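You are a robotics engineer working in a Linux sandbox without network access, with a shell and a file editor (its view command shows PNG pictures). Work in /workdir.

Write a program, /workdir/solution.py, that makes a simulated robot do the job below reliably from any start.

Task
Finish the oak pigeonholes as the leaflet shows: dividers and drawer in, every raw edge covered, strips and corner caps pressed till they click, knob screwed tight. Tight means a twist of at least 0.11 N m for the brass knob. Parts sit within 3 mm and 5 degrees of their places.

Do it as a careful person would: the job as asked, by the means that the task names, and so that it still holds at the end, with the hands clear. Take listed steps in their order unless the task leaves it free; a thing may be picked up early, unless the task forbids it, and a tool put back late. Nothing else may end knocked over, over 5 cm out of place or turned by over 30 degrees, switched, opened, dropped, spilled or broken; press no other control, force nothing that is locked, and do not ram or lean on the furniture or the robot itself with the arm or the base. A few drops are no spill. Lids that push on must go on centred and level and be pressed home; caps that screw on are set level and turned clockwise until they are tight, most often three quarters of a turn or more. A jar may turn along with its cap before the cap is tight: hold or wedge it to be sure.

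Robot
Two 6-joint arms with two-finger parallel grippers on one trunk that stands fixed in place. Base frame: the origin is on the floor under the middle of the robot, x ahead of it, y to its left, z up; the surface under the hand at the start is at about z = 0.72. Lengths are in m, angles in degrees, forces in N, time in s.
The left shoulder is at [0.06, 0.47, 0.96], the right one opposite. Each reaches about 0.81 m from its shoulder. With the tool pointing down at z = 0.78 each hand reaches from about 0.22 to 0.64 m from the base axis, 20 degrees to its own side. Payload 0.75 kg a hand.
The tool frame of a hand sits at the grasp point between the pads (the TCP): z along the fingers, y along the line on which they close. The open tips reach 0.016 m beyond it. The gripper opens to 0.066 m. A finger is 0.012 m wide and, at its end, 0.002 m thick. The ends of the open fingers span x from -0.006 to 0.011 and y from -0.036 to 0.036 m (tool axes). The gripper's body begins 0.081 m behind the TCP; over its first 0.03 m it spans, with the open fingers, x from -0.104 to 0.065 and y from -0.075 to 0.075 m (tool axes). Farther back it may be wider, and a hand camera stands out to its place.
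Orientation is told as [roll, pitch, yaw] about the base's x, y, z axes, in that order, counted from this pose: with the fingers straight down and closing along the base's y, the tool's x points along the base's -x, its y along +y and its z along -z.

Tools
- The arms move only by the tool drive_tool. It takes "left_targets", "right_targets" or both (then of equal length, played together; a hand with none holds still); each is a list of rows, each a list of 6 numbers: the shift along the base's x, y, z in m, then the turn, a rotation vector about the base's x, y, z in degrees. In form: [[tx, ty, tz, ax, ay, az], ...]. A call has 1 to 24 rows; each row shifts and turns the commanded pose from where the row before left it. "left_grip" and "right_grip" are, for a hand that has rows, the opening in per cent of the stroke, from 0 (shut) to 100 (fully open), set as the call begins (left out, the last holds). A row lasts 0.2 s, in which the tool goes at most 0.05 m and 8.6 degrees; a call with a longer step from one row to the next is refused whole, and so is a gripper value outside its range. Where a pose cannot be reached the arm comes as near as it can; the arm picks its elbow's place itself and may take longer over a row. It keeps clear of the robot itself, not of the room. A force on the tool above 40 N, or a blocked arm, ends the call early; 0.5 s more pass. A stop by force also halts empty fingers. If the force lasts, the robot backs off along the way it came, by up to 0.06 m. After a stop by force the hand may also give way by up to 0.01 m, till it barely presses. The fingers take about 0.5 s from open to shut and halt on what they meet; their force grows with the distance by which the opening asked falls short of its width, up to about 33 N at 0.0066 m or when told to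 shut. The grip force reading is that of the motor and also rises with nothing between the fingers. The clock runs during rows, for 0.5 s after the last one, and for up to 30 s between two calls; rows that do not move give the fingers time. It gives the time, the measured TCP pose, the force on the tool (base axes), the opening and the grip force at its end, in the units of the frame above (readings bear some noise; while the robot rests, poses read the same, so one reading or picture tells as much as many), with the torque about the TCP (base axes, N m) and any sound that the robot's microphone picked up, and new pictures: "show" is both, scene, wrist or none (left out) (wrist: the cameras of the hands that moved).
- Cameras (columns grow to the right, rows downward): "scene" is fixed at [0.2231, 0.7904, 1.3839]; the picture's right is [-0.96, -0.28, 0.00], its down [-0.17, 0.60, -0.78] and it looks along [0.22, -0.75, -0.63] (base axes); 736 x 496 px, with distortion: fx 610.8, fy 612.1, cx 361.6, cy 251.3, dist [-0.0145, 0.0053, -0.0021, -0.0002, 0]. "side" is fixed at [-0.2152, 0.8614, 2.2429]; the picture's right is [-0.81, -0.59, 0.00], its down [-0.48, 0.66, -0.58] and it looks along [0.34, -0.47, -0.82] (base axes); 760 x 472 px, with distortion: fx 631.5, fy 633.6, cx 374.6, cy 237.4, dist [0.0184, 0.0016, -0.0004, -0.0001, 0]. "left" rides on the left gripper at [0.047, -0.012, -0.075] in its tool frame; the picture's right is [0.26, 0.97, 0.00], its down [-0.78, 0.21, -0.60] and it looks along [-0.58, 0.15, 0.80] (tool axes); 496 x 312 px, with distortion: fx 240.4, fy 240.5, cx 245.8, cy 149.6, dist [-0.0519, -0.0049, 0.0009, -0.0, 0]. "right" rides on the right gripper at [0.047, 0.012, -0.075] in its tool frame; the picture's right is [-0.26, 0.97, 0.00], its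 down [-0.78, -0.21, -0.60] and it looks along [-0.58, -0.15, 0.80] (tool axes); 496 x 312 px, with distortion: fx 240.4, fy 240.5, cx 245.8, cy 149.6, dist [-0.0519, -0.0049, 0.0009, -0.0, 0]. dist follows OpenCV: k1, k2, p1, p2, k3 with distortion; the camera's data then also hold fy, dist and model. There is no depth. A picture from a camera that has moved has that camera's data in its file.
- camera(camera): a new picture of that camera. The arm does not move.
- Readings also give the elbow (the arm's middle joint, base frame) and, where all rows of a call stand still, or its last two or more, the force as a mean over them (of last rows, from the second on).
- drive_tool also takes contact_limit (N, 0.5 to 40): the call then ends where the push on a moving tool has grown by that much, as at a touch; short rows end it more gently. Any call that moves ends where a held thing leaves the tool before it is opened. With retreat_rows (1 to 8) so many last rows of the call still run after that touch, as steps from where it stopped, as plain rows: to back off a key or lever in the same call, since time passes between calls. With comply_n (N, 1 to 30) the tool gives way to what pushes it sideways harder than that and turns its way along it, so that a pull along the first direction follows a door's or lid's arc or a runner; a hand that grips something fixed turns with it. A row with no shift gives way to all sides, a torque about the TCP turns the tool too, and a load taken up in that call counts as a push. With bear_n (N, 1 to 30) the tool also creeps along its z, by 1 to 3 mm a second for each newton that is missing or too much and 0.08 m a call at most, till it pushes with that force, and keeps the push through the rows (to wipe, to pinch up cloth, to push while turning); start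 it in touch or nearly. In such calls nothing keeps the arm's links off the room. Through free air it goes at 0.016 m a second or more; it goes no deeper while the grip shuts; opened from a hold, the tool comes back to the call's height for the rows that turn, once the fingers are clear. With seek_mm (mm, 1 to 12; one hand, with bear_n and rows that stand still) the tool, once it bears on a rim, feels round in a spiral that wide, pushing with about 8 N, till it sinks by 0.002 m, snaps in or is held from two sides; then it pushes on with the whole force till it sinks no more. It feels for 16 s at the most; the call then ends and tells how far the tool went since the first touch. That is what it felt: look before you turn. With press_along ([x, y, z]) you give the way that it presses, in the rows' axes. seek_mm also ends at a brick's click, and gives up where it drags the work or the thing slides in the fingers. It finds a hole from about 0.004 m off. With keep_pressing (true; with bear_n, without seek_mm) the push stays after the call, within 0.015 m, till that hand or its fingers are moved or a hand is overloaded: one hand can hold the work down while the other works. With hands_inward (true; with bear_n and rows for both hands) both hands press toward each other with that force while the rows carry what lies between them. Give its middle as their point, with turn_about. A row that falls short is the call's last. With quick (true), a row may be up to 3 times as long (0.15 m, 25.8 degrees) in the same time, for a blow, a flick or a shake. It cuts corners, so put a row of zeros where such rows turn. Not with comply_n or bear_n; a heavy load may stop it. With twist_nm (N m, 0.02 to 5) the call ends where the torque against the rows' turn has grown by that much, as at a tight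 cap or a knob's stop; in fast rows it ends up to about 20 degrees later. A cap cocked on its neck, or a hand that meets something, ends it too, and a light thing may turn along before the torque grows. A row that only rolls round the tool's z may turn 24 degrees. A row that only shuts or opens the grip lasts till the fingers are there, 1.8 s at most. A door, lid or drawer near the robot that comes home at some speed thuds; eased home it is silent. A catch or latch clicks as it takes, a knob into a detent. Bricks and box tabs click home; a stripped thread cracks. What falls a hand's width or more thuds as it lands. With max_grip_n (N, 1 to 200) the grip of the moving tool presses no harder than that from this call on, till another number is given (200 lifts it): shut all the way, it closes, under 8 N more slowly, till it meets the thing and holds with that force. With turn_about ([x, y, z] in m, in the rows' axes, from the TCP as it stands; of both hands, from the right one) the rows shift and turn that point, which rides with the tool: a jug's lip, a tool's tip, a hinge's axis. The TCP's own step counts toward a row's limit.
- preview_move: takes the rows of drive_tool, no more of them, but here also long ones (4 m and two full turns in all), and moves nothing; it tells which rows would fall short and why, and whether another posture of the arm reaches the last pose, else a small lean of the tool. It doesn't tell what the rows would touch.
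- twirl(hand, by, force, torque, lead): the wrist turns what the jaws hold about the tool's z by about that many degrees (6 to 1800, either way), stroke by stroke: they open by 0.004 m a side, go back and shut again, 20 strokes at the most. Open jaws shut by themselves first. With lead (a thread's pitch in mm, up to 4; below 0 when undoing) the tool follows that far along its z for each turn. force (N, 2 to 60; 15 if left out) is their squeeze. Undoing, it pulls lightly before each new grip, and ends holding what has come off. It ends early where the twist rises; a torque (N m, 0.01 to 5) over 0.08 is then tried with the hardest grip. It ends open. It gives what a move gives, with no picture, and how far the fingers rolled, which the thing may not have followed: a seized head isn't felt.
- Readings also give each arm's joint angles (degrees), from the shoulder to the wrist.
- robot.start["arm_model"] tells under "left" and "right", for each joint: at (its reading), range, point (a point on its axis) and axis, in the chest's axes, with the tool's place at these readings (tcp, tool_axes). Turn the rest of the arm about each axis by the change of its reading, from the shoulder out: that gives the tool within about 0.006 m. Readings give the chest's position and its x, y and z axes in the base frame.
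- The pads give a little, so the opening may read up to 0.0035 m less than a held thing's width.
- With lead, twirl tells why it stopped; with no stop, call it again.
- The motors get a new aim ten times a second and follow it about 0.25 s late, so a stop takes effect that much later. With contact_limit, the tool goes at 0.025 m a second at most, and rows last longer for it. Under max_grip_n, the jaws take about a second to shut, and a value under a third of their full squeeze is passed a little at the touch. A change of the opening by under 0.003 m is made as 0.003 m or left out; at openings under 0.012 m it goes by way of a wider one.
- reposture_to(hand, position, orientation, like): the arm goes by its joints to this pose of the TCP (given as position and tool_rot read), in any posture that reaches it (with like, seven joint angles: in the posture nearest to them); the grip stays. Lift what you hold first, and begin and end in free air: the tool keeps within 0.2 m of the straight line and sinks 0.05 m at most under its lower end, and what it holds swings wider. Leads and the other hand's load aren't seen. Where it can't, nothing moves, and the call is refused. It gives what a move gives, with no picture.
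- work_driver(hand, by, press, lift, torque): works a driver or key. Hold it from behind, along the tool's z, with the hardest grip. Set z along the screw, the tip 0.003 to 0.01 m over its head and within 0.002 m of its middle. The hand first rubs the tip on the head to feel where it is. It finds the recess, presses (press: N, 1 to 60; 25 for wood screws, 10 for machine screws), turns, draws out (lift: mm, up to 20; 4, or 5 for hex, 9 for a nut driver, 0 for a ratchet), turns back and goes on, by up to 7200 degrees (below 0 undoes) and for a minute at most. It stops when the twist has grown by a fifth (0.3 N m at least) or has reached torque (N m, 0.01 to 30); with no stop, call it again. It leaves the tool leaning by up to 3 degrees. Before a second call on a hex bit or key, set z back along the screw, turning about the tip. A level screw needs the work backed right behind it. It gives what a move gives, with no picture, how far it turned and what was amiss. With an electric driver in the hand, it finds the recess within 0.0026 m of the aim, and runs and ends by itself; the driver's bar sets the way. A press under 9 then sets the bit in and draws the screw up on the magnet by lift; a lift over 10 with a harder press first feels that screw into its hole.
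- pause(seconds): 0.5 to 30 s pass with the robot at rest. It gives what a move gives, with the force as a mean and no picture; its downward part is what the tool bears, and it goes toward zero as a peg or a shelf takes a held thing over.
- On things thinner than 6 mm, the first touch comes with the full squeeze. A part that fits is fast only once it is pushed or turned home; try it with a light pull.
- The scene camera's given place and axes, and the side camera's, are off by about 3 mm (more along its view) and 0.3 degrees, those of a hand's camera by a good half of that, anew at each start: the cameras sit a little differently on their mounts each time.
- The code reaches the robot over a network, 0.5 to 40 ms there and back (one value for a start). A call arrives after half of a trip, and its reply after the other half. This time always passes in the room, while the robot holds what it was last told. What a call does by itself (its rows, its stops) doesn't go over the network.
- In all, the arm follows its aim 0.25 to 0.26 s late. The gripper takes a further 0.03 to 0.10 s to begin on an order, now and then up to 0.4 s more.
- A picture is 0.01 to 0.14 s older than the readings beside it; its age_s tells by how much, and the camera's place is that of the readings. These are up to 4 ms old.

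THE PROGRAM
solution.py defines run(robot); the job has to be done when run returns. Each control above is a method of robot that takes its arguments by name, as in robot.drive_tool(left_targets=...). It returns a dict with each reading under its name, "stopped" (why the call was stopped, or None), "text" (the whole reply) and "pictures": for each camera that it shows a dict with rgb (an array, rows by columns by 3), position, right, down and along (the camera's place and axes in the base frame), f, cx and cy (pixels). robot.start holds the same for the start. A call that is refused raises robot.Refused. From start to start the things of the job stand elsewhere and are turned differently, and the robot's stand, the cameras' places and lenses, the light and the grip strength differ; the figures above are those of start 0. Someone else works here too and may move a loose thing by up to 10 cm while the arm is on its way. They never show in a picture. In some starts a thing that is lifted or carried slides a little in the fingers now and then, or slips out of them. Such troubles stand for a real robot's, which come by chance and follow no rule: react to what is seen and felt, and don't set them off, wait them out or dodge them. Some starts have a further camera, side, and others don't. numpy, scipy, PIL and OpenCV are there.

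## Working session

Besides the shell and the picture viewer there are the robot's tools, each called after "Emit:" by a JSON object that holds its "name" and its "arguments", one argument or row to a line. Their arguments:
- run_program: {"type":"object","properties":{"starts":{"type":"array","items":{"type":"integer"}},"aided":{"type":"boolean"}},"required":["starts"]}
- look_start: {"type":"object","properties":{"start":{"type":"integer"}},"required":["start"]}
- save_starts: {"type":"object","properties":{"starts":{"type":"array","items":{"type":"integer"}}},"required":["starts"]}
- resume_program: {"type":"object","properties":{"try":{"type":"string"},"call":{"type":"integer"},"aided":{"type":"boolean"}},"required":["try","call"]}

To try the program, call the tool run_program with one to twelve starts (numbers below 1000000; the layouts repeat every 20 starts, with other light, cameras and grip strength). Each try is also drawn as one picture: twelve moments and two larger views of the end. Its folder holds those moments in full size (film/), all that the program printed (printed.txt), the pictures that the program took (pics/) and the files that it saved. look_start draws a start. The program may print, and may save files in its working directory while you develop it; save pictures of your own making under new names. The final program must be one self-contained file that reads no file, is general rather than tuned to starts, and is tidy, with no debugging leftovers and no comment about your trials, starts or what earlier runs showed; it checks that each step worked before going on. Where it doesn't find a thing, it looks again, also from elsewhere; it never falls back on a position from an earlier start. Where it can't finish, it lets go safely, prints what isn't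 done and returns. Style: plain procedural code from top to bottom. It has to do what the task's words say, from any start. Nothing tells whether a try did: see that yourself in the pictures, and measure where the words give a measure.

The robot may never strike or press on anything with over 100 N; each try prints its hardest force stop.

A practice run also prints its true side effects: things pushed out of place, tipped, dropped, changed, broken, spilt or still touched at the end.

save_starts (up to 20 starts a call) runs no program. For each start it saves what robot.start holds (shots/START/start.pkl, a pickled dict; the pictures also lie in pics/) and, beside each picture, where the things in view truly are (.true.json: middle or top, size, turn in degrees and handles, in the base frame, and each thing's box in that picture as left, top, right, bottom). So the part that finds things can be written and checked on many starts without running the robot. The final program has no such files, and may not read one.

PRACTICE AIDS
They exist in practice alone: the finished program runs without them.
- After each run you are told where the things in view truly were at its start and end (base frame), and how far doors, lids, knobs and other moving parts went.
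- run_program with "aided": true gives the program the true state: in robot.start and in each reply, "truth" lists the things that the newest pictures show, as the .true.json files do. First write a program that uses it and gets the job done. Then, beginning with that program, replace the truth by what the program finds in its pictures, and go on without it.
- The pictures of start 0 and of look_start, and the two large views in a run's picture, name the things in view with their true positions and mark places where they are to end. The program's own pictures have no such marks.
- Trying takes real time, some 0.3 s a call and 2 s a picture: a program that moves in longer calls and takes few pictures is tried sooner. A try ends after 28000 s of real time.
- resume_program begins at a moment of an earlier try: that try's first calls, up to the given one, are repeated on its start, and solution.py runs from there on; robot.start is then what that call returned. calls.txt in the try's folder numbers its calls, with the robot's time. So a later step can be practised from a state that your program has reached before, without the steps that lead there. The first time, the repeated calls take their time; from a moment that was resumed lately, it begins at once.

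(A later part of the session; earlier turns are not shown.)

```bash
cd /workdir; sed -n 270,520p src/h_job.py; cat dev/harness.py dev/mk.py tmp/j1.py tmp/k7.py
```

```text
            break
    return T


def press_home(cell, arm, part, seat):
    """Presses on the part's top with the shut fingers; tells whether it clicked or, if it has no catch, is down."""
    clicks = part["kind"] != "drawer"
    for along in {"strip": (0, 0.3, -0.3), "cap": (0,), "drawer": (0.15, -0.15)}[part["kind"]]:
        spot = pressing_pose(arm, apply(seat, (along * part["size"][0], 0, 0)))
        travel(cell, arm, raised(spot, 22), grip=0)
        look(cell, arm, True)
        move(cell, arm, raised(spot, 3), stride=6)
        for force in (10, 15, 21, 27) if clicks else (3, 7, 12):
            bear(cell, arm, (spot, (0, 0, -force)), point=TIP_EDGE)
            NOTE("press", force, gap(tool_pose(arm), spot), cell["reply"][arm["hand"] + "_force"])
            home = "snap" in cell["heard"] if clicks else gap(tool_pose(arm), spot)[2] < 1.8
            if home:
                break
        bear(cell, arm, (raised(spot, 2), (0, 0, 0)), (raised(spot, 18), (0, 0, 0)), point=TIP_EDGE, stride=6)
        if home:
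            return True
    return False


def leave(cell, arm, part, plan):
    """Opens the fingers and lifts the hand off the part."""
    set_grip(cell, arm, part["size"][1] + OPEN_TO_LEAVE)
    arm["held"] = None
    place_body(cell, part["name"], raised(plan["seat"], 0.6 * (part["kind"] in CLICKING)))
    move(cell, arm, raised(tool_pose(arm), plan["depth"] + 14), stride=10)


def stand_down(cell, arm, part, plan):
    """Stands the held part on the board."""
    travel(cell, arm, raised(plan["seat"], 100) @ inv(arm["grasp"]))
    for height, stride in ((25, 15), (5, 6)):
        look(cell, arm)
        move(cell, arm, raised(plan["seat"], height) @ inv(arm["grasp"]), stride=stride)
    bear(cell, arm, (raised(plan["seat"], -1) @ inv(arm["grasp"]), (0, 0, -1)))
    leave(cell, arm, part, plan)
    cell["loose"].add(part["name"])


def seat_held(cell, arm, part, plan):
    """Takes the part that has entered its hole as far down as it is to go; tells whether it may be let go."""
    if part["loose"] > 20:
        if not lower(cell, arm, part, plan, part["loose"], 20) and depth_in(cell, part, plan) < part["loose"] - 5:
            raise Trouble(f"the {part['name']} sticks")
        for push in (2, 0) if part["kind"] == "divider" else (0,):
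            guide(cell, arm, part, plan, (0, 0, -part["loose"]), (0, 0, -push))
    elif part["kind"] in CLICKING and plan["final"]:
        return press_held(cell, arm, part, plan) or part["kind"] == "strip"
    elif part["kind"] == "cap":
        guide(cell, arm, part, plan, (0, 0, -4.5), (0, 0, 0))
    return True


def insert(cell, arm, part, plan):
    """Puts the held part into the plan's seat and leaves it there."""
    arm["cov"][BASE, BASE] += CARCASS_PLAY
    travel(cell, arm, travel_pose(cell, arm, entry_tool(arm, part, plan, 0, 0, 20, 1, 1)))
    look(cell, arm, True)
    for shift in SHIFTS:
        if enter(cell, arm, part, plan, shift) and seat_held(cell, arm, part, plan):
            return leave(cell, arm, part, plan)
        guide(cell, arm, part, plan, (0, 0, 15), (0, 0, 0), stride=4)
    raise Trouble(f"the {part['name']} doesn't go in")


def carry(cell, arm, part, plan):
    """Takes the part to the plan's seat; tells whether it got there."""
    name, start = part["name"], cell["bodies"][part["name"]][1]
    try:
        if not take(cell, arm, part, plan):
            return False
        cell["heard"] = ""
        (stand_down if plan["place"] is STAND else insert)(cell, arm, part, plan)
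    except Slipped as trouble:
        print(trouble)
        arm["held"] = None
        place_body(cell, name, start)
        cell["loose"].add(name)
        return False
    return True


def fit_part(cell, part):
    """Takes a part home, by way of the other hand where one doesn't reach."""
    name = part["name"]
    for _ in range(8):
        plan = plan_carry(cell, part)
        NOTE("PLAN", name, plan["dev"], plan["final"])
        arm = call_up(cell, plan["hand"])
        if not carry(cell, arm, part, plan):
            continue
        home = plan["final"] and part["kind"] in ("divider", "knob")
        if part["kind"] in CLICKING and "snap" in cell["heard"]:
            twin = next(other for other in cell["parts"].values() if other["home"] is plan["place"])
            twin["home"], part["home"], home = part["home"], twin["home"], True
        if home or plan["final"] and press_home(cell, arm, part, plan["seat"]):
            place_body(cell, name, plan["seat"])
            cell["fitted"].append(name)
            return
        CHECK(cell, "staged " + name)
    raise Trouble(f"the {name} doesn't get home")


# ---------------------------------------------------------------- the knob

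STROKE, KNOB_OPENING = 176.0, 38.0
FREE_TURN = 5.75 * 360
TIGHT_READING = 0.25


def roll(cell, arm, angle, pace, sink=0.0, **options):
    """Turns the last joint alone, with the aim lowered by some mm meanwhile; gives the angle turned and the reply."""
    start, before = arm["aim"], arm["joints"][5]
    aims = [raised(start, -sink) @ pose(yaw=yaw) for yaw in np.linspace(0, angle, int(np.ceil(abs(angle) / pace)) + 1)]
    reply = send(cell, arm, aims + [start @ pose(yaw=angle)], **options)
    return abs(arm["joints"][5] - before), reply


def nip_up(cell, arm):
    """Turns the gripped knob degree by degree; tells whether the twist rose to that of a tight knob."""
    for _ in range(30):
        twist = roll(cell, arm, 1.0, 1.0)[1][arm["hand"] + "_ft_torque"][2]
        NOTE("nip", arm["joints"][5], twist, cell["heard"])
        if twist > TIGHT_READING:
            return True
    return False


def tighten_knob(cell):
    """Turns the knob clockwise stroke by stroke, slowly toward the end of its thread, until it is tight."""
    home = cell["parts"]["knob"]["home"]

    def tool(yaw, height):
        return pose(*home[:2, 3], RIM + STRIP_HEAD + height, yaw) @ DOWN @ pose(z=-TIP[2])

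    arm = call_up(cell, min(cell["arms"], key=lambda hand: np.linalg.norm(to_shoulder(cell["arms"][hand], home @ DOWN))))
    ahead = np.degrees(np.arctan2(*-to_shoulder(arm, tool(0, 0))[1::-1]))
    travel(cell, arm, tool(ahead, 45), grip=KNOB_OPENING + 8)
    look(cell, arm, True)
    move(cell, arm, tool(ahead + STROKE / 2, 45))
    total, tight = 0.0, False
    for _ in range(26):
        start = tool(ahead + STROKE / 2, max(12 - total / 600, 8.5))
        look(cell, arm, True)
        for _ in range(3):
            if np.any(np.abs(gap(start, tool_pose(arm))[:3]) > (1.3, 1.3, 3)):
                move(cell, arm, start, stride=8)
        set_grip(cell, arm, 0)
        NOTE("knob gripped", total, arm["width"], gap(tool_pose(arm), start), cell["reply"][arm["hand"] + "_ft_torque"])
        if arm["width"] < 20:
            raise Trouble("the knob is not on the drawer")
        before, free = arm["joints"][5], FREE_TURN - total
        angle, pace, twist = (min(free, STROKE), 8, 0.15) if free > 20 else (STROKE - 30, 2, 0.08)
        turned, reply = roll(cell, arm, angle, pace, 3.0, twist_nm=twist)
        NOTE("knob turned", turned, arm["width"], gap(tool_pose(arm), start), cell["reply"][arm["hand"] + "_ft_torque"], reply["stopped"], cell["heard"])
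        total += turned
        tight = bool(reply["stopped"]) and nip_up(cell, arm)
        set_grip(cell, arm, KNOB_OPENING)
        if tight:
            break
        roll(cell, arm, -abs(arm["joints"][5] - before), 8)
    move(cell, arm, raised(tool_pose(arm), 40), stride=10)
    move(cell, arm, tool(ahead, 45))
    view = look(cell, arm, True)
    if view:
        see_part(cell, arm, view, "knob", spread(0.6, 0.6, 3, 0.5, 0.5, 0.5))
    if not tight or cell["bodies"]["knob"][1][2, 3] > home[2, 3] + 4.5:
        raise Trouble("the knob doesn't screw down tight")


# ---------------------------------------------------------------- the job

def find_start(cell):
    """Finds the kit with the fixed cameras, then each hand with its own."""
    pictures = {name: picture for name, picture in cell["reply"]["pictures"].items() if name not in cell["arms"]}
    for swing in (0, -30, 25, None):
        kits = (find_kit(cell["bodies"], picture) for picture in pictures.values())
        kit = next((kit for kit in kits if kit is not None), None)
        if kit is not None:
            break
        if swing is None:
            raise Trouble("the kit is nowhere to be seen")
        for arm in cell["arms"].values():
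            move(cell, arm, forward(arm["geometry"], np.array([swing, 0, 85, 0, 85, swing]))[0])
        pictures = {name: cell["robot"].camera(camera=name)["pictures"][name] for name in pictures}
    for arm in cell["arms"].values():
        arm["base"] = inv(kit)
        move(cell, arm, PARKED[arm["hand"]])
    for (hand, arm), side in zip(cell["arms"].items(), (1, -1)):
        seen = 0
        for x, y, yaw in ((-120, 200, -30), (-90, 330, 0), (-130, 260, -15), (-60, 280, -50), (-90, 330, 0)):
            move(cell, arm, tool_at((x, side * y, 200), side * yaw))
            seen += look(cell, arm) is not None
            if seen == 2:
                break
        else:
            raise Trouble(f"the {hand} hand's camera doesn't find the kit")


def let_go(cell, arm):
    """Frees a hand: a part that isn't in a hole is first set down on the board."""
    if arm["held"]:
        part = cell["parts"][arm["held"]]
        if apply(tool_pose(arm) @ arm["grasp"], (0, 0, -part["foot"][2]))[2] > RIM + 2:
            seats = (pose(*STAND[:2, 3], part["foot"][2], yaw) for yaw in (90, -90))
            seat = min(seats, key=lambda T: np.linalg.norm(to_shoulder(arm, T @ inv(arm["grasp"]))))
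            return stand_down(cell, arm, part, {"seat": seat, "depth": part["depths"][0]})
    arm["held"] = None
    set_grip(cell, arm, arm["width"] + OPEN_TO_LEAVE)


def run(robot):
    parts = kit_parts()
    cell = {"robot": robot, "reply": robot.start, "heard": "", "parts": parts, "bodies": kit_bodies(parts),
            "fitted": [], "loose": {"drawer"}, "arms": {hand: new_arm(robot.start, hand) for hand in PARKED}}
    for hand, arm in cell["arms"].items():
        calibrate_mount(arm, robot.start["pictures"][hand])
    try:
        find_start(cell)
    except (Trouble, robot.Refused) as trouble:
        print(f"Nothing is done: {trouble}.")
        return
    try:
        for part in parts.values():
            fit_part(cell, part)
            CHECK(cell, part["name"])
        tighten_knob(cell)
        print("The pigeonholes are finished.")
    except (Trouble, robot.Refused) as trouble:
        missing = [name for name in parts if name not in cell["fitted"]]
        print(f"Stopped: {trouble}. Not done: {', '.join(missing + ['tightening the knob'])}.")
        CHECK(cell, "failed")
    for hand, arm in cell["arms"].items():
        try:
            let_go(cell, arm)
            travel(cell, arm, PARKED[hand])
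        except (Trouble, robot.Refused) as trouble:
            print(f"The {hand} hand isn't clear: {trouble}.")
# dev-only: logging proxy, checkpoints
import pickle,time,copy,os,traceback
np.set_printoptions(precision=2,suppress=True,linewidth=250)
DEV={'n':0,'t0':time.time(),'log':False}
def NOTE(*a):
    if DEV['log']:
        with open('log.txt','a') as o: print(DEV['n'],*[round(float(x),2) if isinstance(x,float) else x for x in a],file=o)
class Proxy:
    def __init__(s,robot): s._r=robot; s.start=robot.start; s.Refused=robot.Refused; DEV['log']=True
    def __getattr__(s,name):
        f=getattr(s._r,name)
        def call(**k):
            r=f(**k); DEV['n']+=1
            ex=[l for l in r['text'].split('\n') if not l.startswith(('left_','right_','chest','clock','left joints','right joints'))]
            if ex and name!='camera': NOTE('***',name,ex)
            DEV['last']=r
            with open('replies.pkl','ab') as o: pickle.dump((DEV['n'],name,k,r),o)
            return r
        return call
def slim(cell):
    return copy.deepcopy({k:v for k,v in cell.items() if k not in('robot','reply','bodies','parts')})|{'poses':{n:b[1].copy() for n,b in cell['bodies'].items()}}
def SNAP(cell,tag=''):
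    if DEV['log']:
        with open('states.pkl','ab') as o: pickle.dump((DEV['n'],tag,slim(cell)),o)
def CHECK(cell,tag):
    SNAP(cell,'CHECK '+tag); NOTE('== CHECK',tag,'clock',cell['reply']['clock'],'real',round(time.time()-DEV['t0']),'cpu',round(time.process_time()))
def stream(path):
    with open(path,'rb') as f:
        while True:
            try: yield pickle.load(f)
            except (EOFError,pickle.UnpicklingError): return
def fatten(s):
    parts=kit_parts(); B=kit_bodies(parts); cell=copy.deepcopy(s); poses=cell.pop('poses')
    cell['parts']=parts; cell['bodies']={n:(B[n][0],poses[n]) for n in poses}
    return cell
def RESUME(robot,run,call):
    import glob
    d=sorted(glob.glob(f'/workdir/runs/{run}*'))[0]
    s=[s for n,t,s in stream(d+'/states.pkl') if n==call][-1]
    cell=fatten(s); cell['robot']=Proxy(robot); cell['reply']=robot.start; DEV['n']=call
    return cell
def FRESH(robot):
    parts = kit_parts()
    cell = {"robot": Proxy(robot), "reply": robot.start, "heard": "", "parts": parts, "bodies": kit_bodies(parts),
            "fitted": [], "loose": {"drawer"}, "arms": {hand: new_arm(robot.start, hand) for hand in PARKED}}
    for hand, arm in cell["arms"].items():
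        calibrate_mount(arm, robot.start["pictures"][hand])
    find_start(cell); CHECK(cell,'start')
    return cell
def START(): return int(os.getcwd().split('start')[-1])
def JOB(cell,only=None,knob=True):
    try:
        for name,part in cell['parts'].items():
            if name not in cell['fitted'] and (only is None or name in only):
                fit_part(cell,part); CHECK(cell,name)
        if knob: tighten_knob(cell); CHECK(cell,'tight')
    except Exception:
        NOTE('FAILED',traceback.format_exc()); print(traceback.format_exc()[-300:]); CHECK(cell,'failed')
import sys,glob
src=''.join(open(f).read() for f in sorted(glob.glob('/workdir/src/*.py')))
src=src.replace('COUNT(length)','int(length / 1.5) + 1')
open('/workdir/solution.py','w').write(src+'\n\n'+open('/workdir/dev/harness.py').read()+'\n\n'+open(sys.argv[1]).read())
job=run
def run(robot):
    job(Proxy(robot))
def run(robot):
    cell=RESUME(robot,'021_start31',432)
    for name,h,toward in (('left upright strip',110,0),('right wall strip',120,60),('left divider strip',110,0),('right divider strip',60,0),('middle divider strip',125,70),('right upright strip',125,250)):
        part=cell['parts'][name]
        try:
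            plan=plan_carry(cell,part); arm=call_up(cell,plan['hand'])
            def still(*a): look(cell,arm); return True
            globals()['still_there']=still
            if not take(cell,arm,part,plan): NOTE('no take',name); continue
            T=raised(tool_pose(arm),h-20); move(cell,arm,T,pose(0,toward,0)@T)
            arm['held']=None; x,y,_=tool_pose(arm)[:3,3]
            set_grip(cell,arm,66); place_body(cell,name,pose(0,0,-500))
            NOTE('DROPPED',name,x,y)
            for dx,dy,yaw,H in ((-50,0,0,150),(-110,0,0,135),(-40,50,-50,135),(-40,-50,50,135)):
                spot=tool_at((max(x+dx,-170),y+dy,H+60*(y>-200)),yaw)
                if way_to(cell,arm,spot): travel(cell,arm,spot); look(cell,arm)
        except Trouble as e: NOTE('TROUBLE',name,e)
    travel(cell,arm,PARKED['right']); cell['robot'].camera(camera='scene')
```

```bash
cd /workdir; cat dev/view.py dev/lib0.py dev/lg.sh; ls runs | tail -30; W=160 dev/lg.sh 033_start31 432 560 'DROPPED|TROUBLE|no take|\*\*\*'
```

```text
import sys; sys.path.insert(0,'/workdir/dev')
from lib0 import *
run=sys.argv[1]; k=float(sys.argv[2]); cols=int(sys.argv[3]); Rp=replies(run); S=states(run); ims=[]
args=sys.argv[4:]
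crop=None
if args and args[0].startswith('crop='): crop=[int(x) for x in args.pop(0)[5:].split(',')]
ids=[]
for a in args:
    raw=a.endswith('r'); a=a.rstrip('r')
    if '-' in a:
        lo,hi=map(int,a.split('-')); ids+=[(n,raw) for n in sorted(Rp) if lo<=n<=hi and Rp[n][2]['pictures']]
    else: ids.append((int(a),raw))
for n,raw in ids:
    for h,p in Rp[n][2]['pictures'].items():
        if raw or n not in S or h not in('left','right'):
            im=cv2.resize(p['rgb'][...,::-1],None,fx=k,fy=k,interpolation=cv2.INTER_CUBIC)
        else:
            c=fatten(S[n]); a=c['arms'][h]
            im=overlay(hand_view(a,p),c['bodies'],tool_pose(a)@a['mount'],k)
        if crop: im=im[int(crop[1]*k):int(crop[3]*k),int(crop[0]*k):int(crop[2]*k)].copy()
        cv2.putText(im,f'{n}{h[0]}',(5,20),0,.6,(0,0,255),2); ims.append(im)
grid(ims,cols)
import glob
_cnt={'rec':None,'play':None}
def COUNT(length):
    if _cnt['play'] is not None: return next(_cnt['play'])
    c=int(length/1.5)+1
    if _cnt['rec'] is not None: _cnt['rec'].append(c)
    return c
for _f in sorted(glob.glob('/workdir/src/*.py')): exec(compile(open(_f).read(),_f,'exec'))
np.set_printoptions(precision=2,suppress=True,linewidth=170)
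KIT0=pose(453,-15,738)
def overlay(view,bodies,camera,k=1.5,wanted=None,label=None,spacing=3,mask=False):
    e=outline(view,bodies,camera,wanted or list(bodies),spacing)
    rgb=view['rgb'].astype(np.uint8)[...,::-1].copy()
    if mask: rgb[view['robot']>0,0]=120
    im=cv2.resize(rgb,None,fx=k,fy=k,interpolation=cv2.INTER_CUBIC)
    if len(e['id']):
        off,sc,hid=edge_candidates(view,e,4,2)
        ok=((np.abs(off)<1)&(sc>.3)).any(1)
        for p,o,h in zip(e['pixel'],ok,hid):
            q=np.round((p+.5)*k-.5).astype(int)
            if not h: im[q[1]:q[1]+(2 if k>1.2 else 1),q[0]:q[0]+(2 if k>1.2 else 1)]=(0,255,0) if o else (255,0,255)
    if label: cv2.putText(im,label,(5,20),0,.6,(0,0,255),2)
    return im
def grid(ims,cols,name='/workdir/tmp/m.png'):
    ims=list(ims); H=max(i.shape[0] for i in ims); W=max(i.shape[1] for i in ims)
    ims=[np.pad(i,((0,H-i.shape[0]),(0,W-i.shape[1]),(0,0))) for i in ims]
    while len(ims)%cols: ims.append(ims[0]*0)
    cv2.imwrite(name,np.vstack([np.hstack(ims[j:j+cols]) for j in range(0,len(ims),cols)]))
exec(open('/workdir/dev/harness.py').read())
def rundir(run): return sorted(glob.glob(f'/workdir/runs/{run}*'))[0]
def replies(run): return {n:(name,k,r) for n,name,k,r in stream(rundir(run)+'/replies.pkl')}
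def states(run): return {n:s for n,t,s in stream(rundir(run)+'/states.pkl')}
#!/bin/bash
# lg.sh RUN from to [grep -E pattern]
awk -v a=$2 -v b=$3 '$1+0>=a && $1+0<=b' /workdir/runs/$1*/log.txt | grep -E "${4:-.}" | tr -s ' ' | sed 's/\[ /[/g; s/ \]/]/g' | cut -c1-${W:-170}
020_start23
020_start24
020_start25
021_start26
021_start27
021_start28
021_start29
021_start30
021_start31
021_start32
021_start33
022_start31
023_start31
024_start31
025_start31
026_start29
027_start29
028_start31
029_start34
029_start35
029_start36
029_start37
029_start38
029_start39
029_start40
029_start41
030_start34
031_start34
032_start35
033_start31
444 *** drive_tool ['heard: thud']
444 DROPPED left upright strip -69.47 -321.99
463 *** drive_tool ['heard: thud']
463 DROPPED right wall strip -54.9 -339.59
481 DROPPED left divider strip 112.27 -281.82
501 DROPPED right divider strip 110.81 -360.39
520 DROPPED middle divider strip 110.53 -252.27
540 DROPPED right upright strip -53.58 -103.73
```

```bash
cd /workdir; python3 dev/view.py 033 1.0 4 446-452r 465-471r 483-489r; cp tmp/m.png tmp/m1.png; python3 dev/view.py 033 1.0 4 503-509r 522-528r 542-548r; cp tmp/m.png tmp/m2.png; python3 dev/view.py 033 1.6 1 550r; cp tmp/m.png tmp/m3.png
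```

```text
(no output)
```

View /workdir/tmp/m1.png

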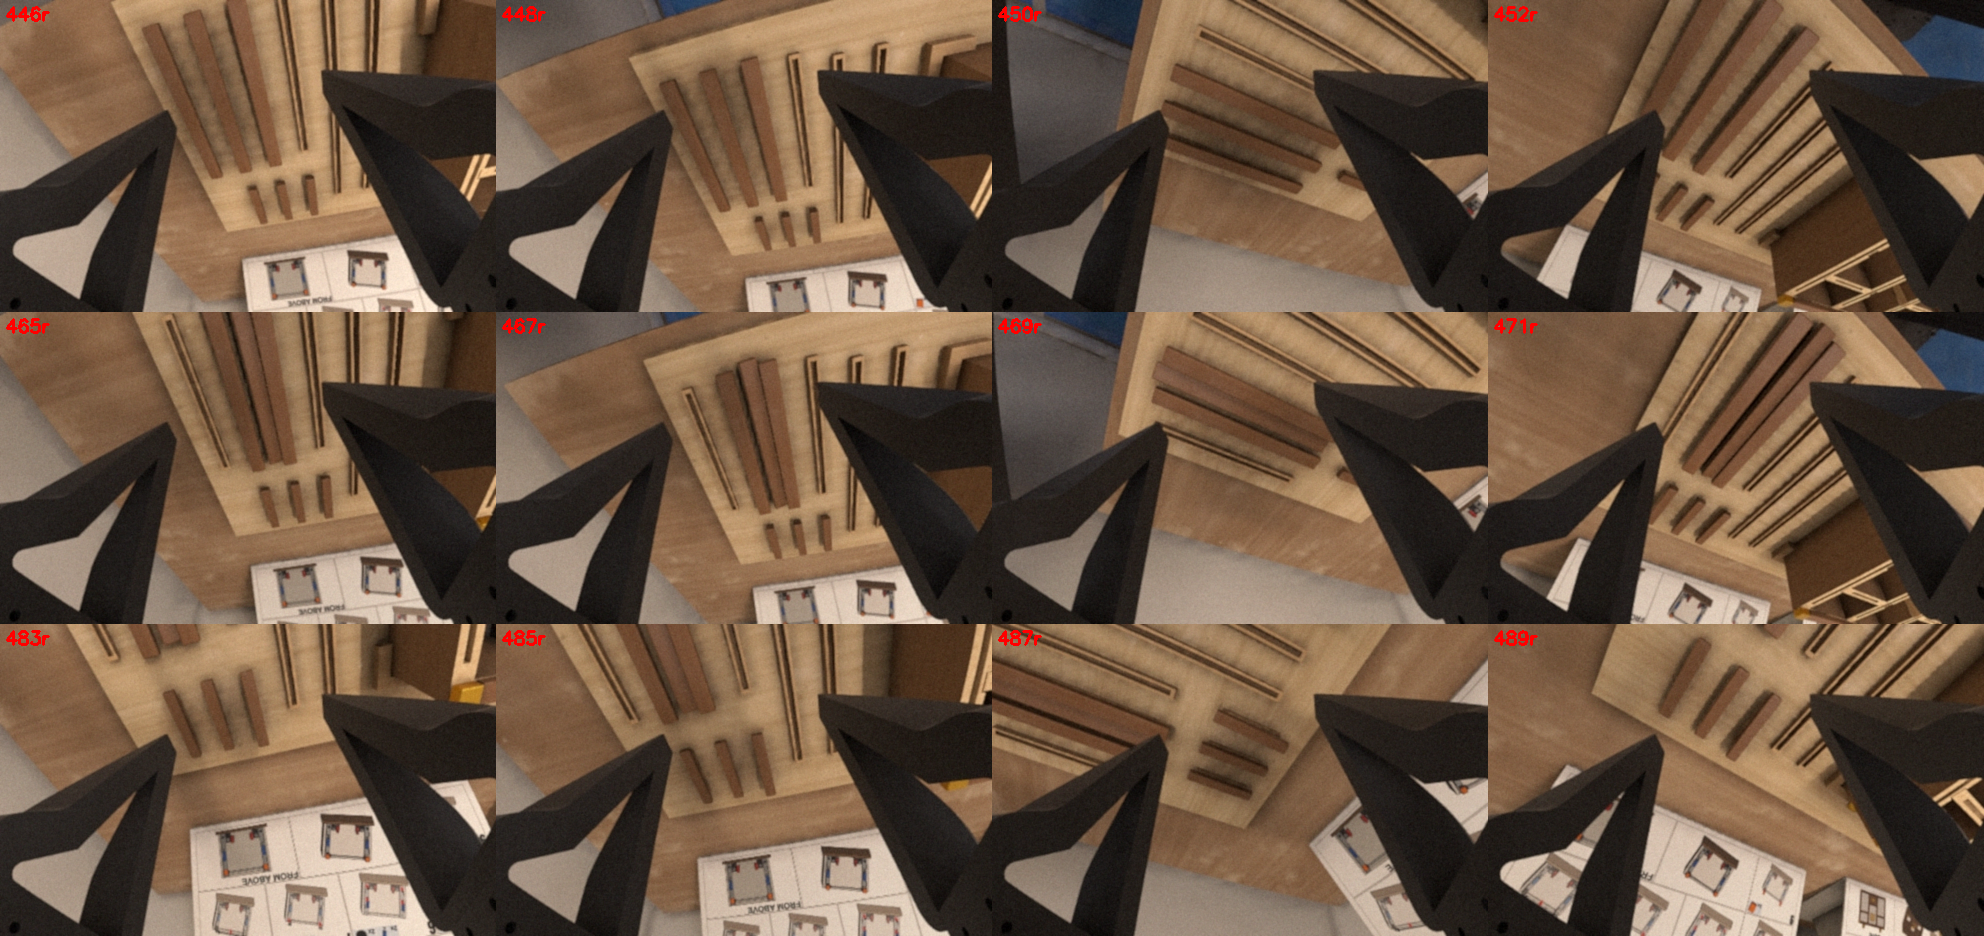

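View /workdir/tmp/m2.png

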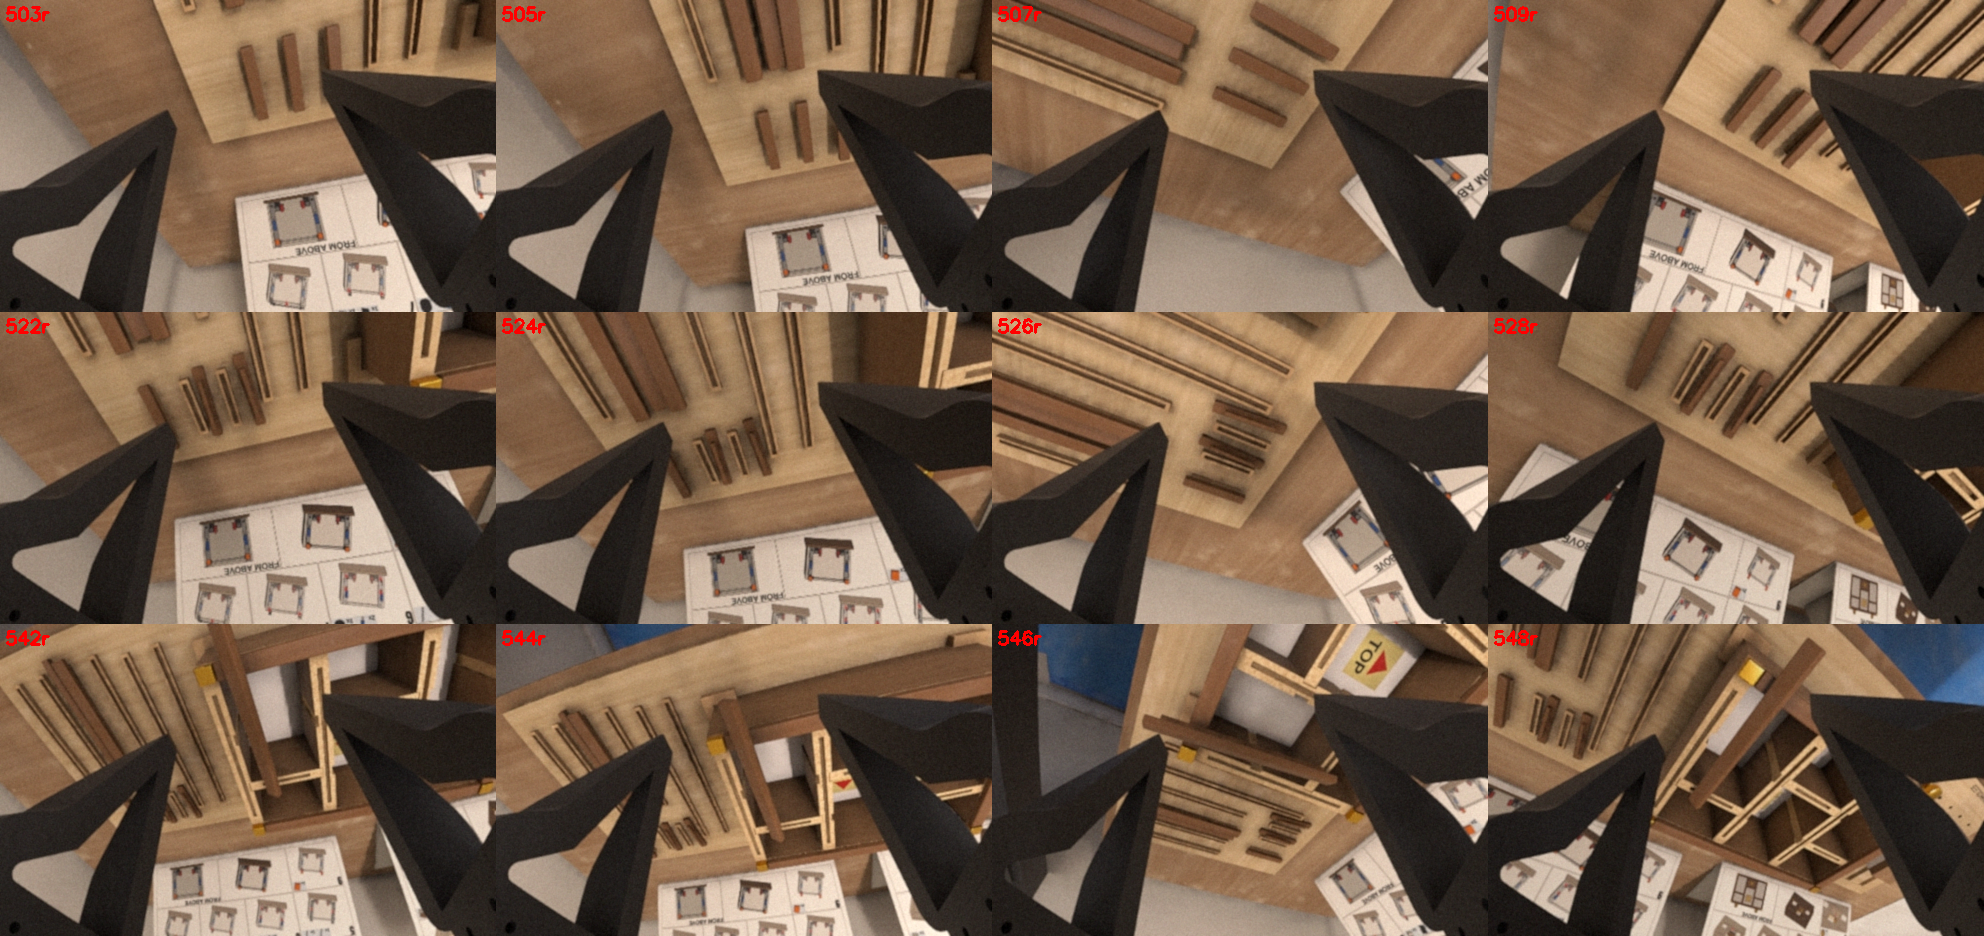

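View /workdir/tmp/m3.png

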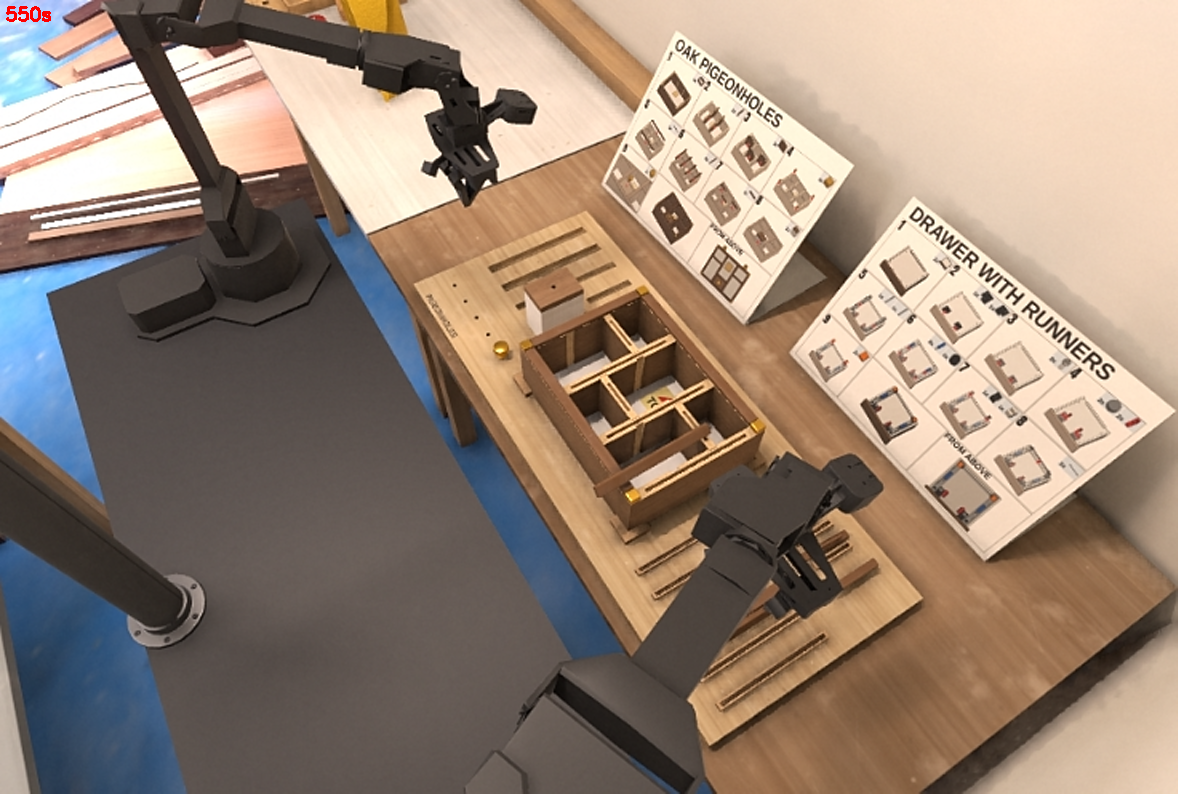

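```bash
cd /workdir; grep -l "left the tool" runs/*/log.txt; for f in $(grep -l "left the tool" runs/*/log.txt); do echo $f; grep -B6 "left the tool" $f | tr -s ' ' | cut -c1-200 | grep -E "PLAN|grip|move|\*\*\*"; done; cat tmp/c3.py
```

```text
runs/019_start15/log.txt
runs/021_start27/log.txt
runs/021_start31/log.txt
runs/022_start31/log.txt
runs/029_start35/log.txt
runs/029_start38/log.txt
runs/019_start15/log.txt
353 move right [ 0.09 0.85 -0.34 0.2 -0.1 -0.06]
355 move right [ 2.05 3.46 -2.64 0.17 -0.22 0.43]
356 knob gripped 23.8 [ 2.46 2.07 -2.82 -0.21 -0.33 0.54] 9.3 [-0.04, 0.12, 0.05]
358 *** drive_tool ['stopped in row 22 (right hand): the held thing left the tool; the commanded pose is now the measured one']
367 move right [ 2.43 -1.6 0.11 -0.48 0.14 -0.28]
369 move right [-2.22 3.14 0.64 0.2 0.09 0.35]
370 knob gripped 23.8 [ 0.4 1.65 1.89 0.3 -0.29 0.36] 9.6 [0.11, -0.04, 0.0]
371 *** drive_tool ['stopped in row 14 (right hand): the held thing left the tool; the commanded pose is now the measured one']
runs/021_start27/log.txt
381 move left [ 0.7 -0.51 0.99 -0.14 0.02 0.05]
383 move left [-0.2 -0.03 -0.48 0.19 -0. -0.18]
384 grip left wall strip 14.8 [-0.03 -0.55 -1.87 0.08 -0.09 -0.2 ]
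385 move left [-0.23 0.65 -0.64 0.02 -0.22 -0.15]
386 *** drive_tool ['stopped in row 5 (left hand): the held thing left the tool; the commanded pose is now the measured one']
 File "solution.py", line 895, in move
runs/021_start31/log.txt
438 move right [ 0.94 0.32 -0.74 -0.14 -0.19 -0.14]
440 move right [-0.07 -0.57 -2.26 -0.27 0.29 -0.06]
441 grip left upright strip 15.0 [ 0.14 1.39 -1.05 0.08 0.2 0.24]
442 move right [-0.33 -0.75 -0.21 -0.09 0.16 -0.01]
443 *** drive_tool ['stopped in row 5 (right hand): the held thing left the tool; the commanded pose is now the measured one']
 File "solution.py", line 895, in move
runs/022_start31/log.txt
438 move right [-0.13 1.54 -1.41 -0.03 -0.03 0.74]
440 move right [-0.48 -0.23 -1.79 -0.18 0.18 0.27]
441 grip left upright strip 15.0 [-0.13 1.15 -0.88 0.18 0.09 0.14]
442 move right [ 0.83 -0.42 -0.41 -0.05 -0.21 -0.62]
443 *** drive_tool ['stopped in row 5 (right hand): the held thing left the tool; the commanded pose is now the measured one']
runs/029_start35/log.txt
660 move left [ 0.97 -0.46 0.79 -0.07 -0.15 -0.43]
662 move left [-0.19 0.22 -0.19 -0.18 -0.08 0.02]
663 grip drawer 53.3 [-0.34 0.3 -0.18 -0. -0.08 0.29]
664 move left [-1.21 -0.27 -1.7 0.12 0.37 0.2 ]
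665 *** drive_tool ['heard: thud', 'stopped in row 7 (left hand): the held thing left the tool; the commanded pose is now the measured one']
runs/029_start38/log.txt
605 move right [ 1.83 0.34 1.26 0.03 0.01 -0.19]
607 move right [ 0.85 0.92 1.63 0.05 -0.01 -0.32]
608 grip middle divider strip 10.8 [ 0.95 0.72 2.32 0.05 -0.2 -0.01]
609 move right [-1.72 0.23 0.53 -0.19 0.21 0.04]
610 *** drive_tool ['stopped in row 15 (right hand): the held thing left the tool; the commanded pose is now the measured one']
import re,glob,numpy as np,collections,sys
for d in sorted(glob.glob('runs/021*')+glob.glob('runs/029*')):
    out=[];first=False
    for l in open(d+'/log.txt'):
        m=re.match(r'\d+ grip ([a-z ]+) ([\d.]+) \[(.*)\]',l)
        if m: k=m[1].split()[-1]; first=True
        if 'left the tool' in l and first: out.append(k[0].upper()+':DROP'); first=False
        if ' held ' in l and first and '|' in l:
            g=re.findall(r'\[([^\]]*)\] (\d+) (\d+)',l); f=np.array(g[1][0].split(),float)
            out.append(f"{k[0]}:{f[2]:.0f}"+('!' if int(g[1][1])<.45*int(g[1][2]) else '')); first=False
    print(d[-11:],' '.join(out))
```

```bash
cd /workdir; grep -c SLID runs/02[19]*/log.txt; grep -H SLID runs/02[19]*/log.txt | tr -s ' ' | sed 's/held.*far//; s/runs.//; s/.log.txt//' | cut -c1-120; python3 - <<'E'
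import pickle
s=pickle.load(open('shots/0/start.pkl','rb'))
print(s['arm_model']['left']['range'], s['arm_model']['left']['at'])
print(s['arm_model']['left']['point']); print(s['arm_model']['left']['axis'])
E
```

```text
runs/021_start26/log.txt:3
runs/021_start27/log.txt:2
runs/021_start28/log.txt:0
runs/021_start29/log.txt:0
runs/021_start30/log.txt:0
runs/021_start31/log.txt:1
runs/021_start32/log.txt:0
runs/021_start33/log.txt:8
runs/029_start34/log.txt:0
runs/029_start35/log.txt:1
runs/029_start36/log.txt:4
runs/029_start37/log.txt:3
runs/029_start38/log.txt:2
runs/029_start39/log.txt:0
runs/029_start40/log.txt:0
runs/029_start41/log.txt:0
021_start26:479  [ 0.61 -0.05 -2.37 -0.03 -0.94 0.06] 68 68 SLID
021_start26:581  [-0.13 -0.54 -1.5 -0.07 -0.07 -0.81] 26 41 SLID
021_start26:612  [-1.09 -0.23 -2.17 0.05 0.57 0.19] 36 42 SLID
021_start27:95  [ 1.19 0.16 5.34 0.1 0.52 -0.03] 105 132 SLID
021_start27:206  [-0.34 -0. 1.44 0.17 0.37 -0.29] 20 20 SLID
021_start31:209  [-0.11 0.02 1.94 0.03 -0.12 -0.07] 20 21 SLID
021_start33:206  [-0.36 0.03 0.93 0.1 -0.1 -0.19] 18 18 SLID
021_start33:227  [-0.53 -0.07 -1.1 0.11 -1.44 -0.32] 20 20 SLID
021_start33:414  [ 0.01 -0.09 0.75 -0.1 -0.11 0.61] 59 64 SLID
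021_start33:442  [-1.25 0.01 -0.97 -0.11 0.32 0.46] 43 51 SLID
021_start33:488  [-0.21 0.11 -0.34 0.06 -0.89 0.25] 40 62 SLID
021_start33:647  [-1.16 -0.38 -1.7 0.33 -0.27 -0.37] 30 45 SLID
021_start33:649  [ 0.88 -0.32 2.01 0.18 -0.74 0.25] 37 45 SLID
021_start33:721  [ 0.33 -0.1 -1.94 0.28 0.7 -0.09] 31 34 SLID
029_start35:87  [ 0.74 -0.13 0.15 0.15 10.51 -0.15] 195 243 SLID
029_start36:57  [-2.33 -0.04 18.04 0.27 -0.43 -0.1 ] 210 242 SLID
029_start36:88  [ 0.23 -0.1 0.54 0.02 7.28 -0.02] 185 243 SLID
029_start36:203  [ 3.05 -0.05 10.71 -0.37 -9.26 -0.46] 78 120 SLID
029_start36:205  [-0.4 0.18 5.24 1.15 -3.99 -0.38] 93 122 SLID
029_start37:31  [ 0.47 0.08 2.95 0.21 -0.46 -0.36] 160 244 SLID
029_start37:135  [ 0.42 0.02 4.02 0.37 0.16 -0.07] 122 139 SLID
029_start37:153  [ 1.02 -0.06 3.63 0.06 0.51 -0.03] 103 147 SLID
029_start38:34  [-1.13 0.09 0.31 0.13 -7.14 -0.06] 174 252 SLID
029_start38:67  [ 0.08 -0.01 4.4 0.34 -0.38 0.09] 223 266 SLID
[[-175.0, 175.0], [-104.0, 70.0], [0.0, 0.0], [2.0, 178.0], [-175.0, 175.0], [-105.0, 126.0], [-175.0, 175.0]] [51.12, 13.08, 0.0, 76.69, 0.06, 91.42, 50.98]
[[0.06, 0.47, -0.048], [0.06, 0.47, 0.0], [0.06, 0.47, 0.0], [0.139, 0.372, 0.2787], [0.2646, 0.2163, 0.2795], [0.3273, 0.1384, 0.2799], [0.3259, 0.1401, 0.1752]]
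[[0.0, 0.0, -1.0], [0.7785, 0.6277, 0.0], [0.0, 0.0, 0.0], [0.7785, 0.6277, 0.0], [-0.6277, 0.7785, -0.0039], [0.7785, 0.6277, -0.0011], [0.014, -0.0156, 0.9998]]
```

```bash
cd /workdir; python3 tmp/c3.py; python3 dev/view.py 033 4 3 crop=150,60,330,200 522r 526r 528r; cp tmp/m.png tmp/m1.png; python3 dev/view.py 033 3 3 crop=140,10,380,220 465r 471r 548r; cp tmp/m.png tmp/m2.png; ls runs/021_start27/ runs/021_start27/film
```

```text
021_start26 u:1 u:0 u:0 d:0 d:-0 d:0 d:1 c:2 c:-0 c:1 c:0! c:0 c:2 s:0 s:-1 s:-1 s:0 s:-1 s:-1 s:1 s:-1! s:0 s:-2 s:-3 d:-0 k:-1
021_start27 u:0 u:0 u:0 d:5 d:0 d:-0 d:-0 c:-0 c:-0 c:-0 c:-1 c:0 s:0 s:-0 s:-1 S:DROP
021_start28 u:0 u:0 u:0 d:0 d:-0 d:0 d:0 c:-1
021_start29 u:0 u:0 u:0
021_start30 u:-0 u:0 u:0 d:1 d:-0 d:-1 d:-0 c:2 c:-0 c:1 c:-0 c:2 c:-1 s:0 s:-0 s:-1 s:0 s:-1 s:-1
021_start31 u:1 u:0 u:0 d:0 d:-0 d:-0 d:1 c:3 c:-0 c:1 c:-0 c:1 c:-0 s:1 s:-0 s:-1 s:1 S:DROP
021_start32 u:0 u:1 u:0 d:0 d:0 d:-0 d:0 d:0 c:-0
021_start33 u:0 u:0 u:0 d:0 d:0 d:-0 d:-0 c:-1 c:-1 c:-1 c:-0 c:-1 c:-0 s:1 s:0 s:0 s:1 s:-1 s:-1 s:0 s:-2 s:0 s:-2 s:-2 d:-0 k:-2
029_start34 u:0 u:0 u:0
029_start35 u:0 u:0 u:0 d:0 d:0 d:-0 d:0 c:-0 c:0 c:-0 c:1 c:-0 s:1 s:-0 s:1 s:2! s:0 s:-0 s:1 s:-0 s:1 s:-1 s:1 D:DROP
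029_start36 u:1 u:18 u:1 d:0!
029_start37 u:3 u:-0 u:0 d:0 d:4 d:4 d:0 c:-1 c:-0 c:-1 c:1 c:0 s:-1 s:3 s:2 s:1 s:0 s:-1 s:-0 s:-0 s:1 s:-0 s:-0 d:0 k:-2
029_start38 u:0 u:4 u:0 d:1 d:-0 d:0 d:0 c:1 c:-0 c:-0 c:-0 c:1 s:1 s:-0 s:0 s:2 s:0 s:0 s:1 s:-0 s:-1 S:DROP
029_start39 u:1 u:0 u:0 d:1 d:0 d:-0 d:0 c:2 c:0 c:-1 c:-0 c:0 s:1 s:1 s:-1 s:0 s:1 s:-1 s:1 s:2 s:-1 s:1 s:-0 s:0 d:-0 k:-2
029_start40 u:0 u:-0 u:0 d:0 d:0 d:-0 d:0 c:0 c:-0 c:-1 c:0 c:0 s:0 s:0 s:1 s:0! s:1 s:-1 s:-0 s:0 s:1 s:-0 s:1 d:-0 k:-2
029_start41 u:1 u:0 u:1 d:1 d:-1 d:-0 d:0 c:-1 c:-1 c:-0 c:-0 c:-0 s:1 s:-0 s:1 s:0 s:-0 s:-1 s:1 s:0 s:0 s:-1 s:-0 d:-0 k:-2
runs/021_start27/:
calls.txt
film
film.png
log.txt
pics
printed.txt
replies.pkl
solution.py
states.pkl

runs/021_start27/film:
00_0s.png
01_23s.png
02_56s.png
03_82s.png
04_109s.png
05_158s.png
06_198s.png
07_282s.png
08_351s.png
09_436s.png
10_607s.png
11_662s.png
```

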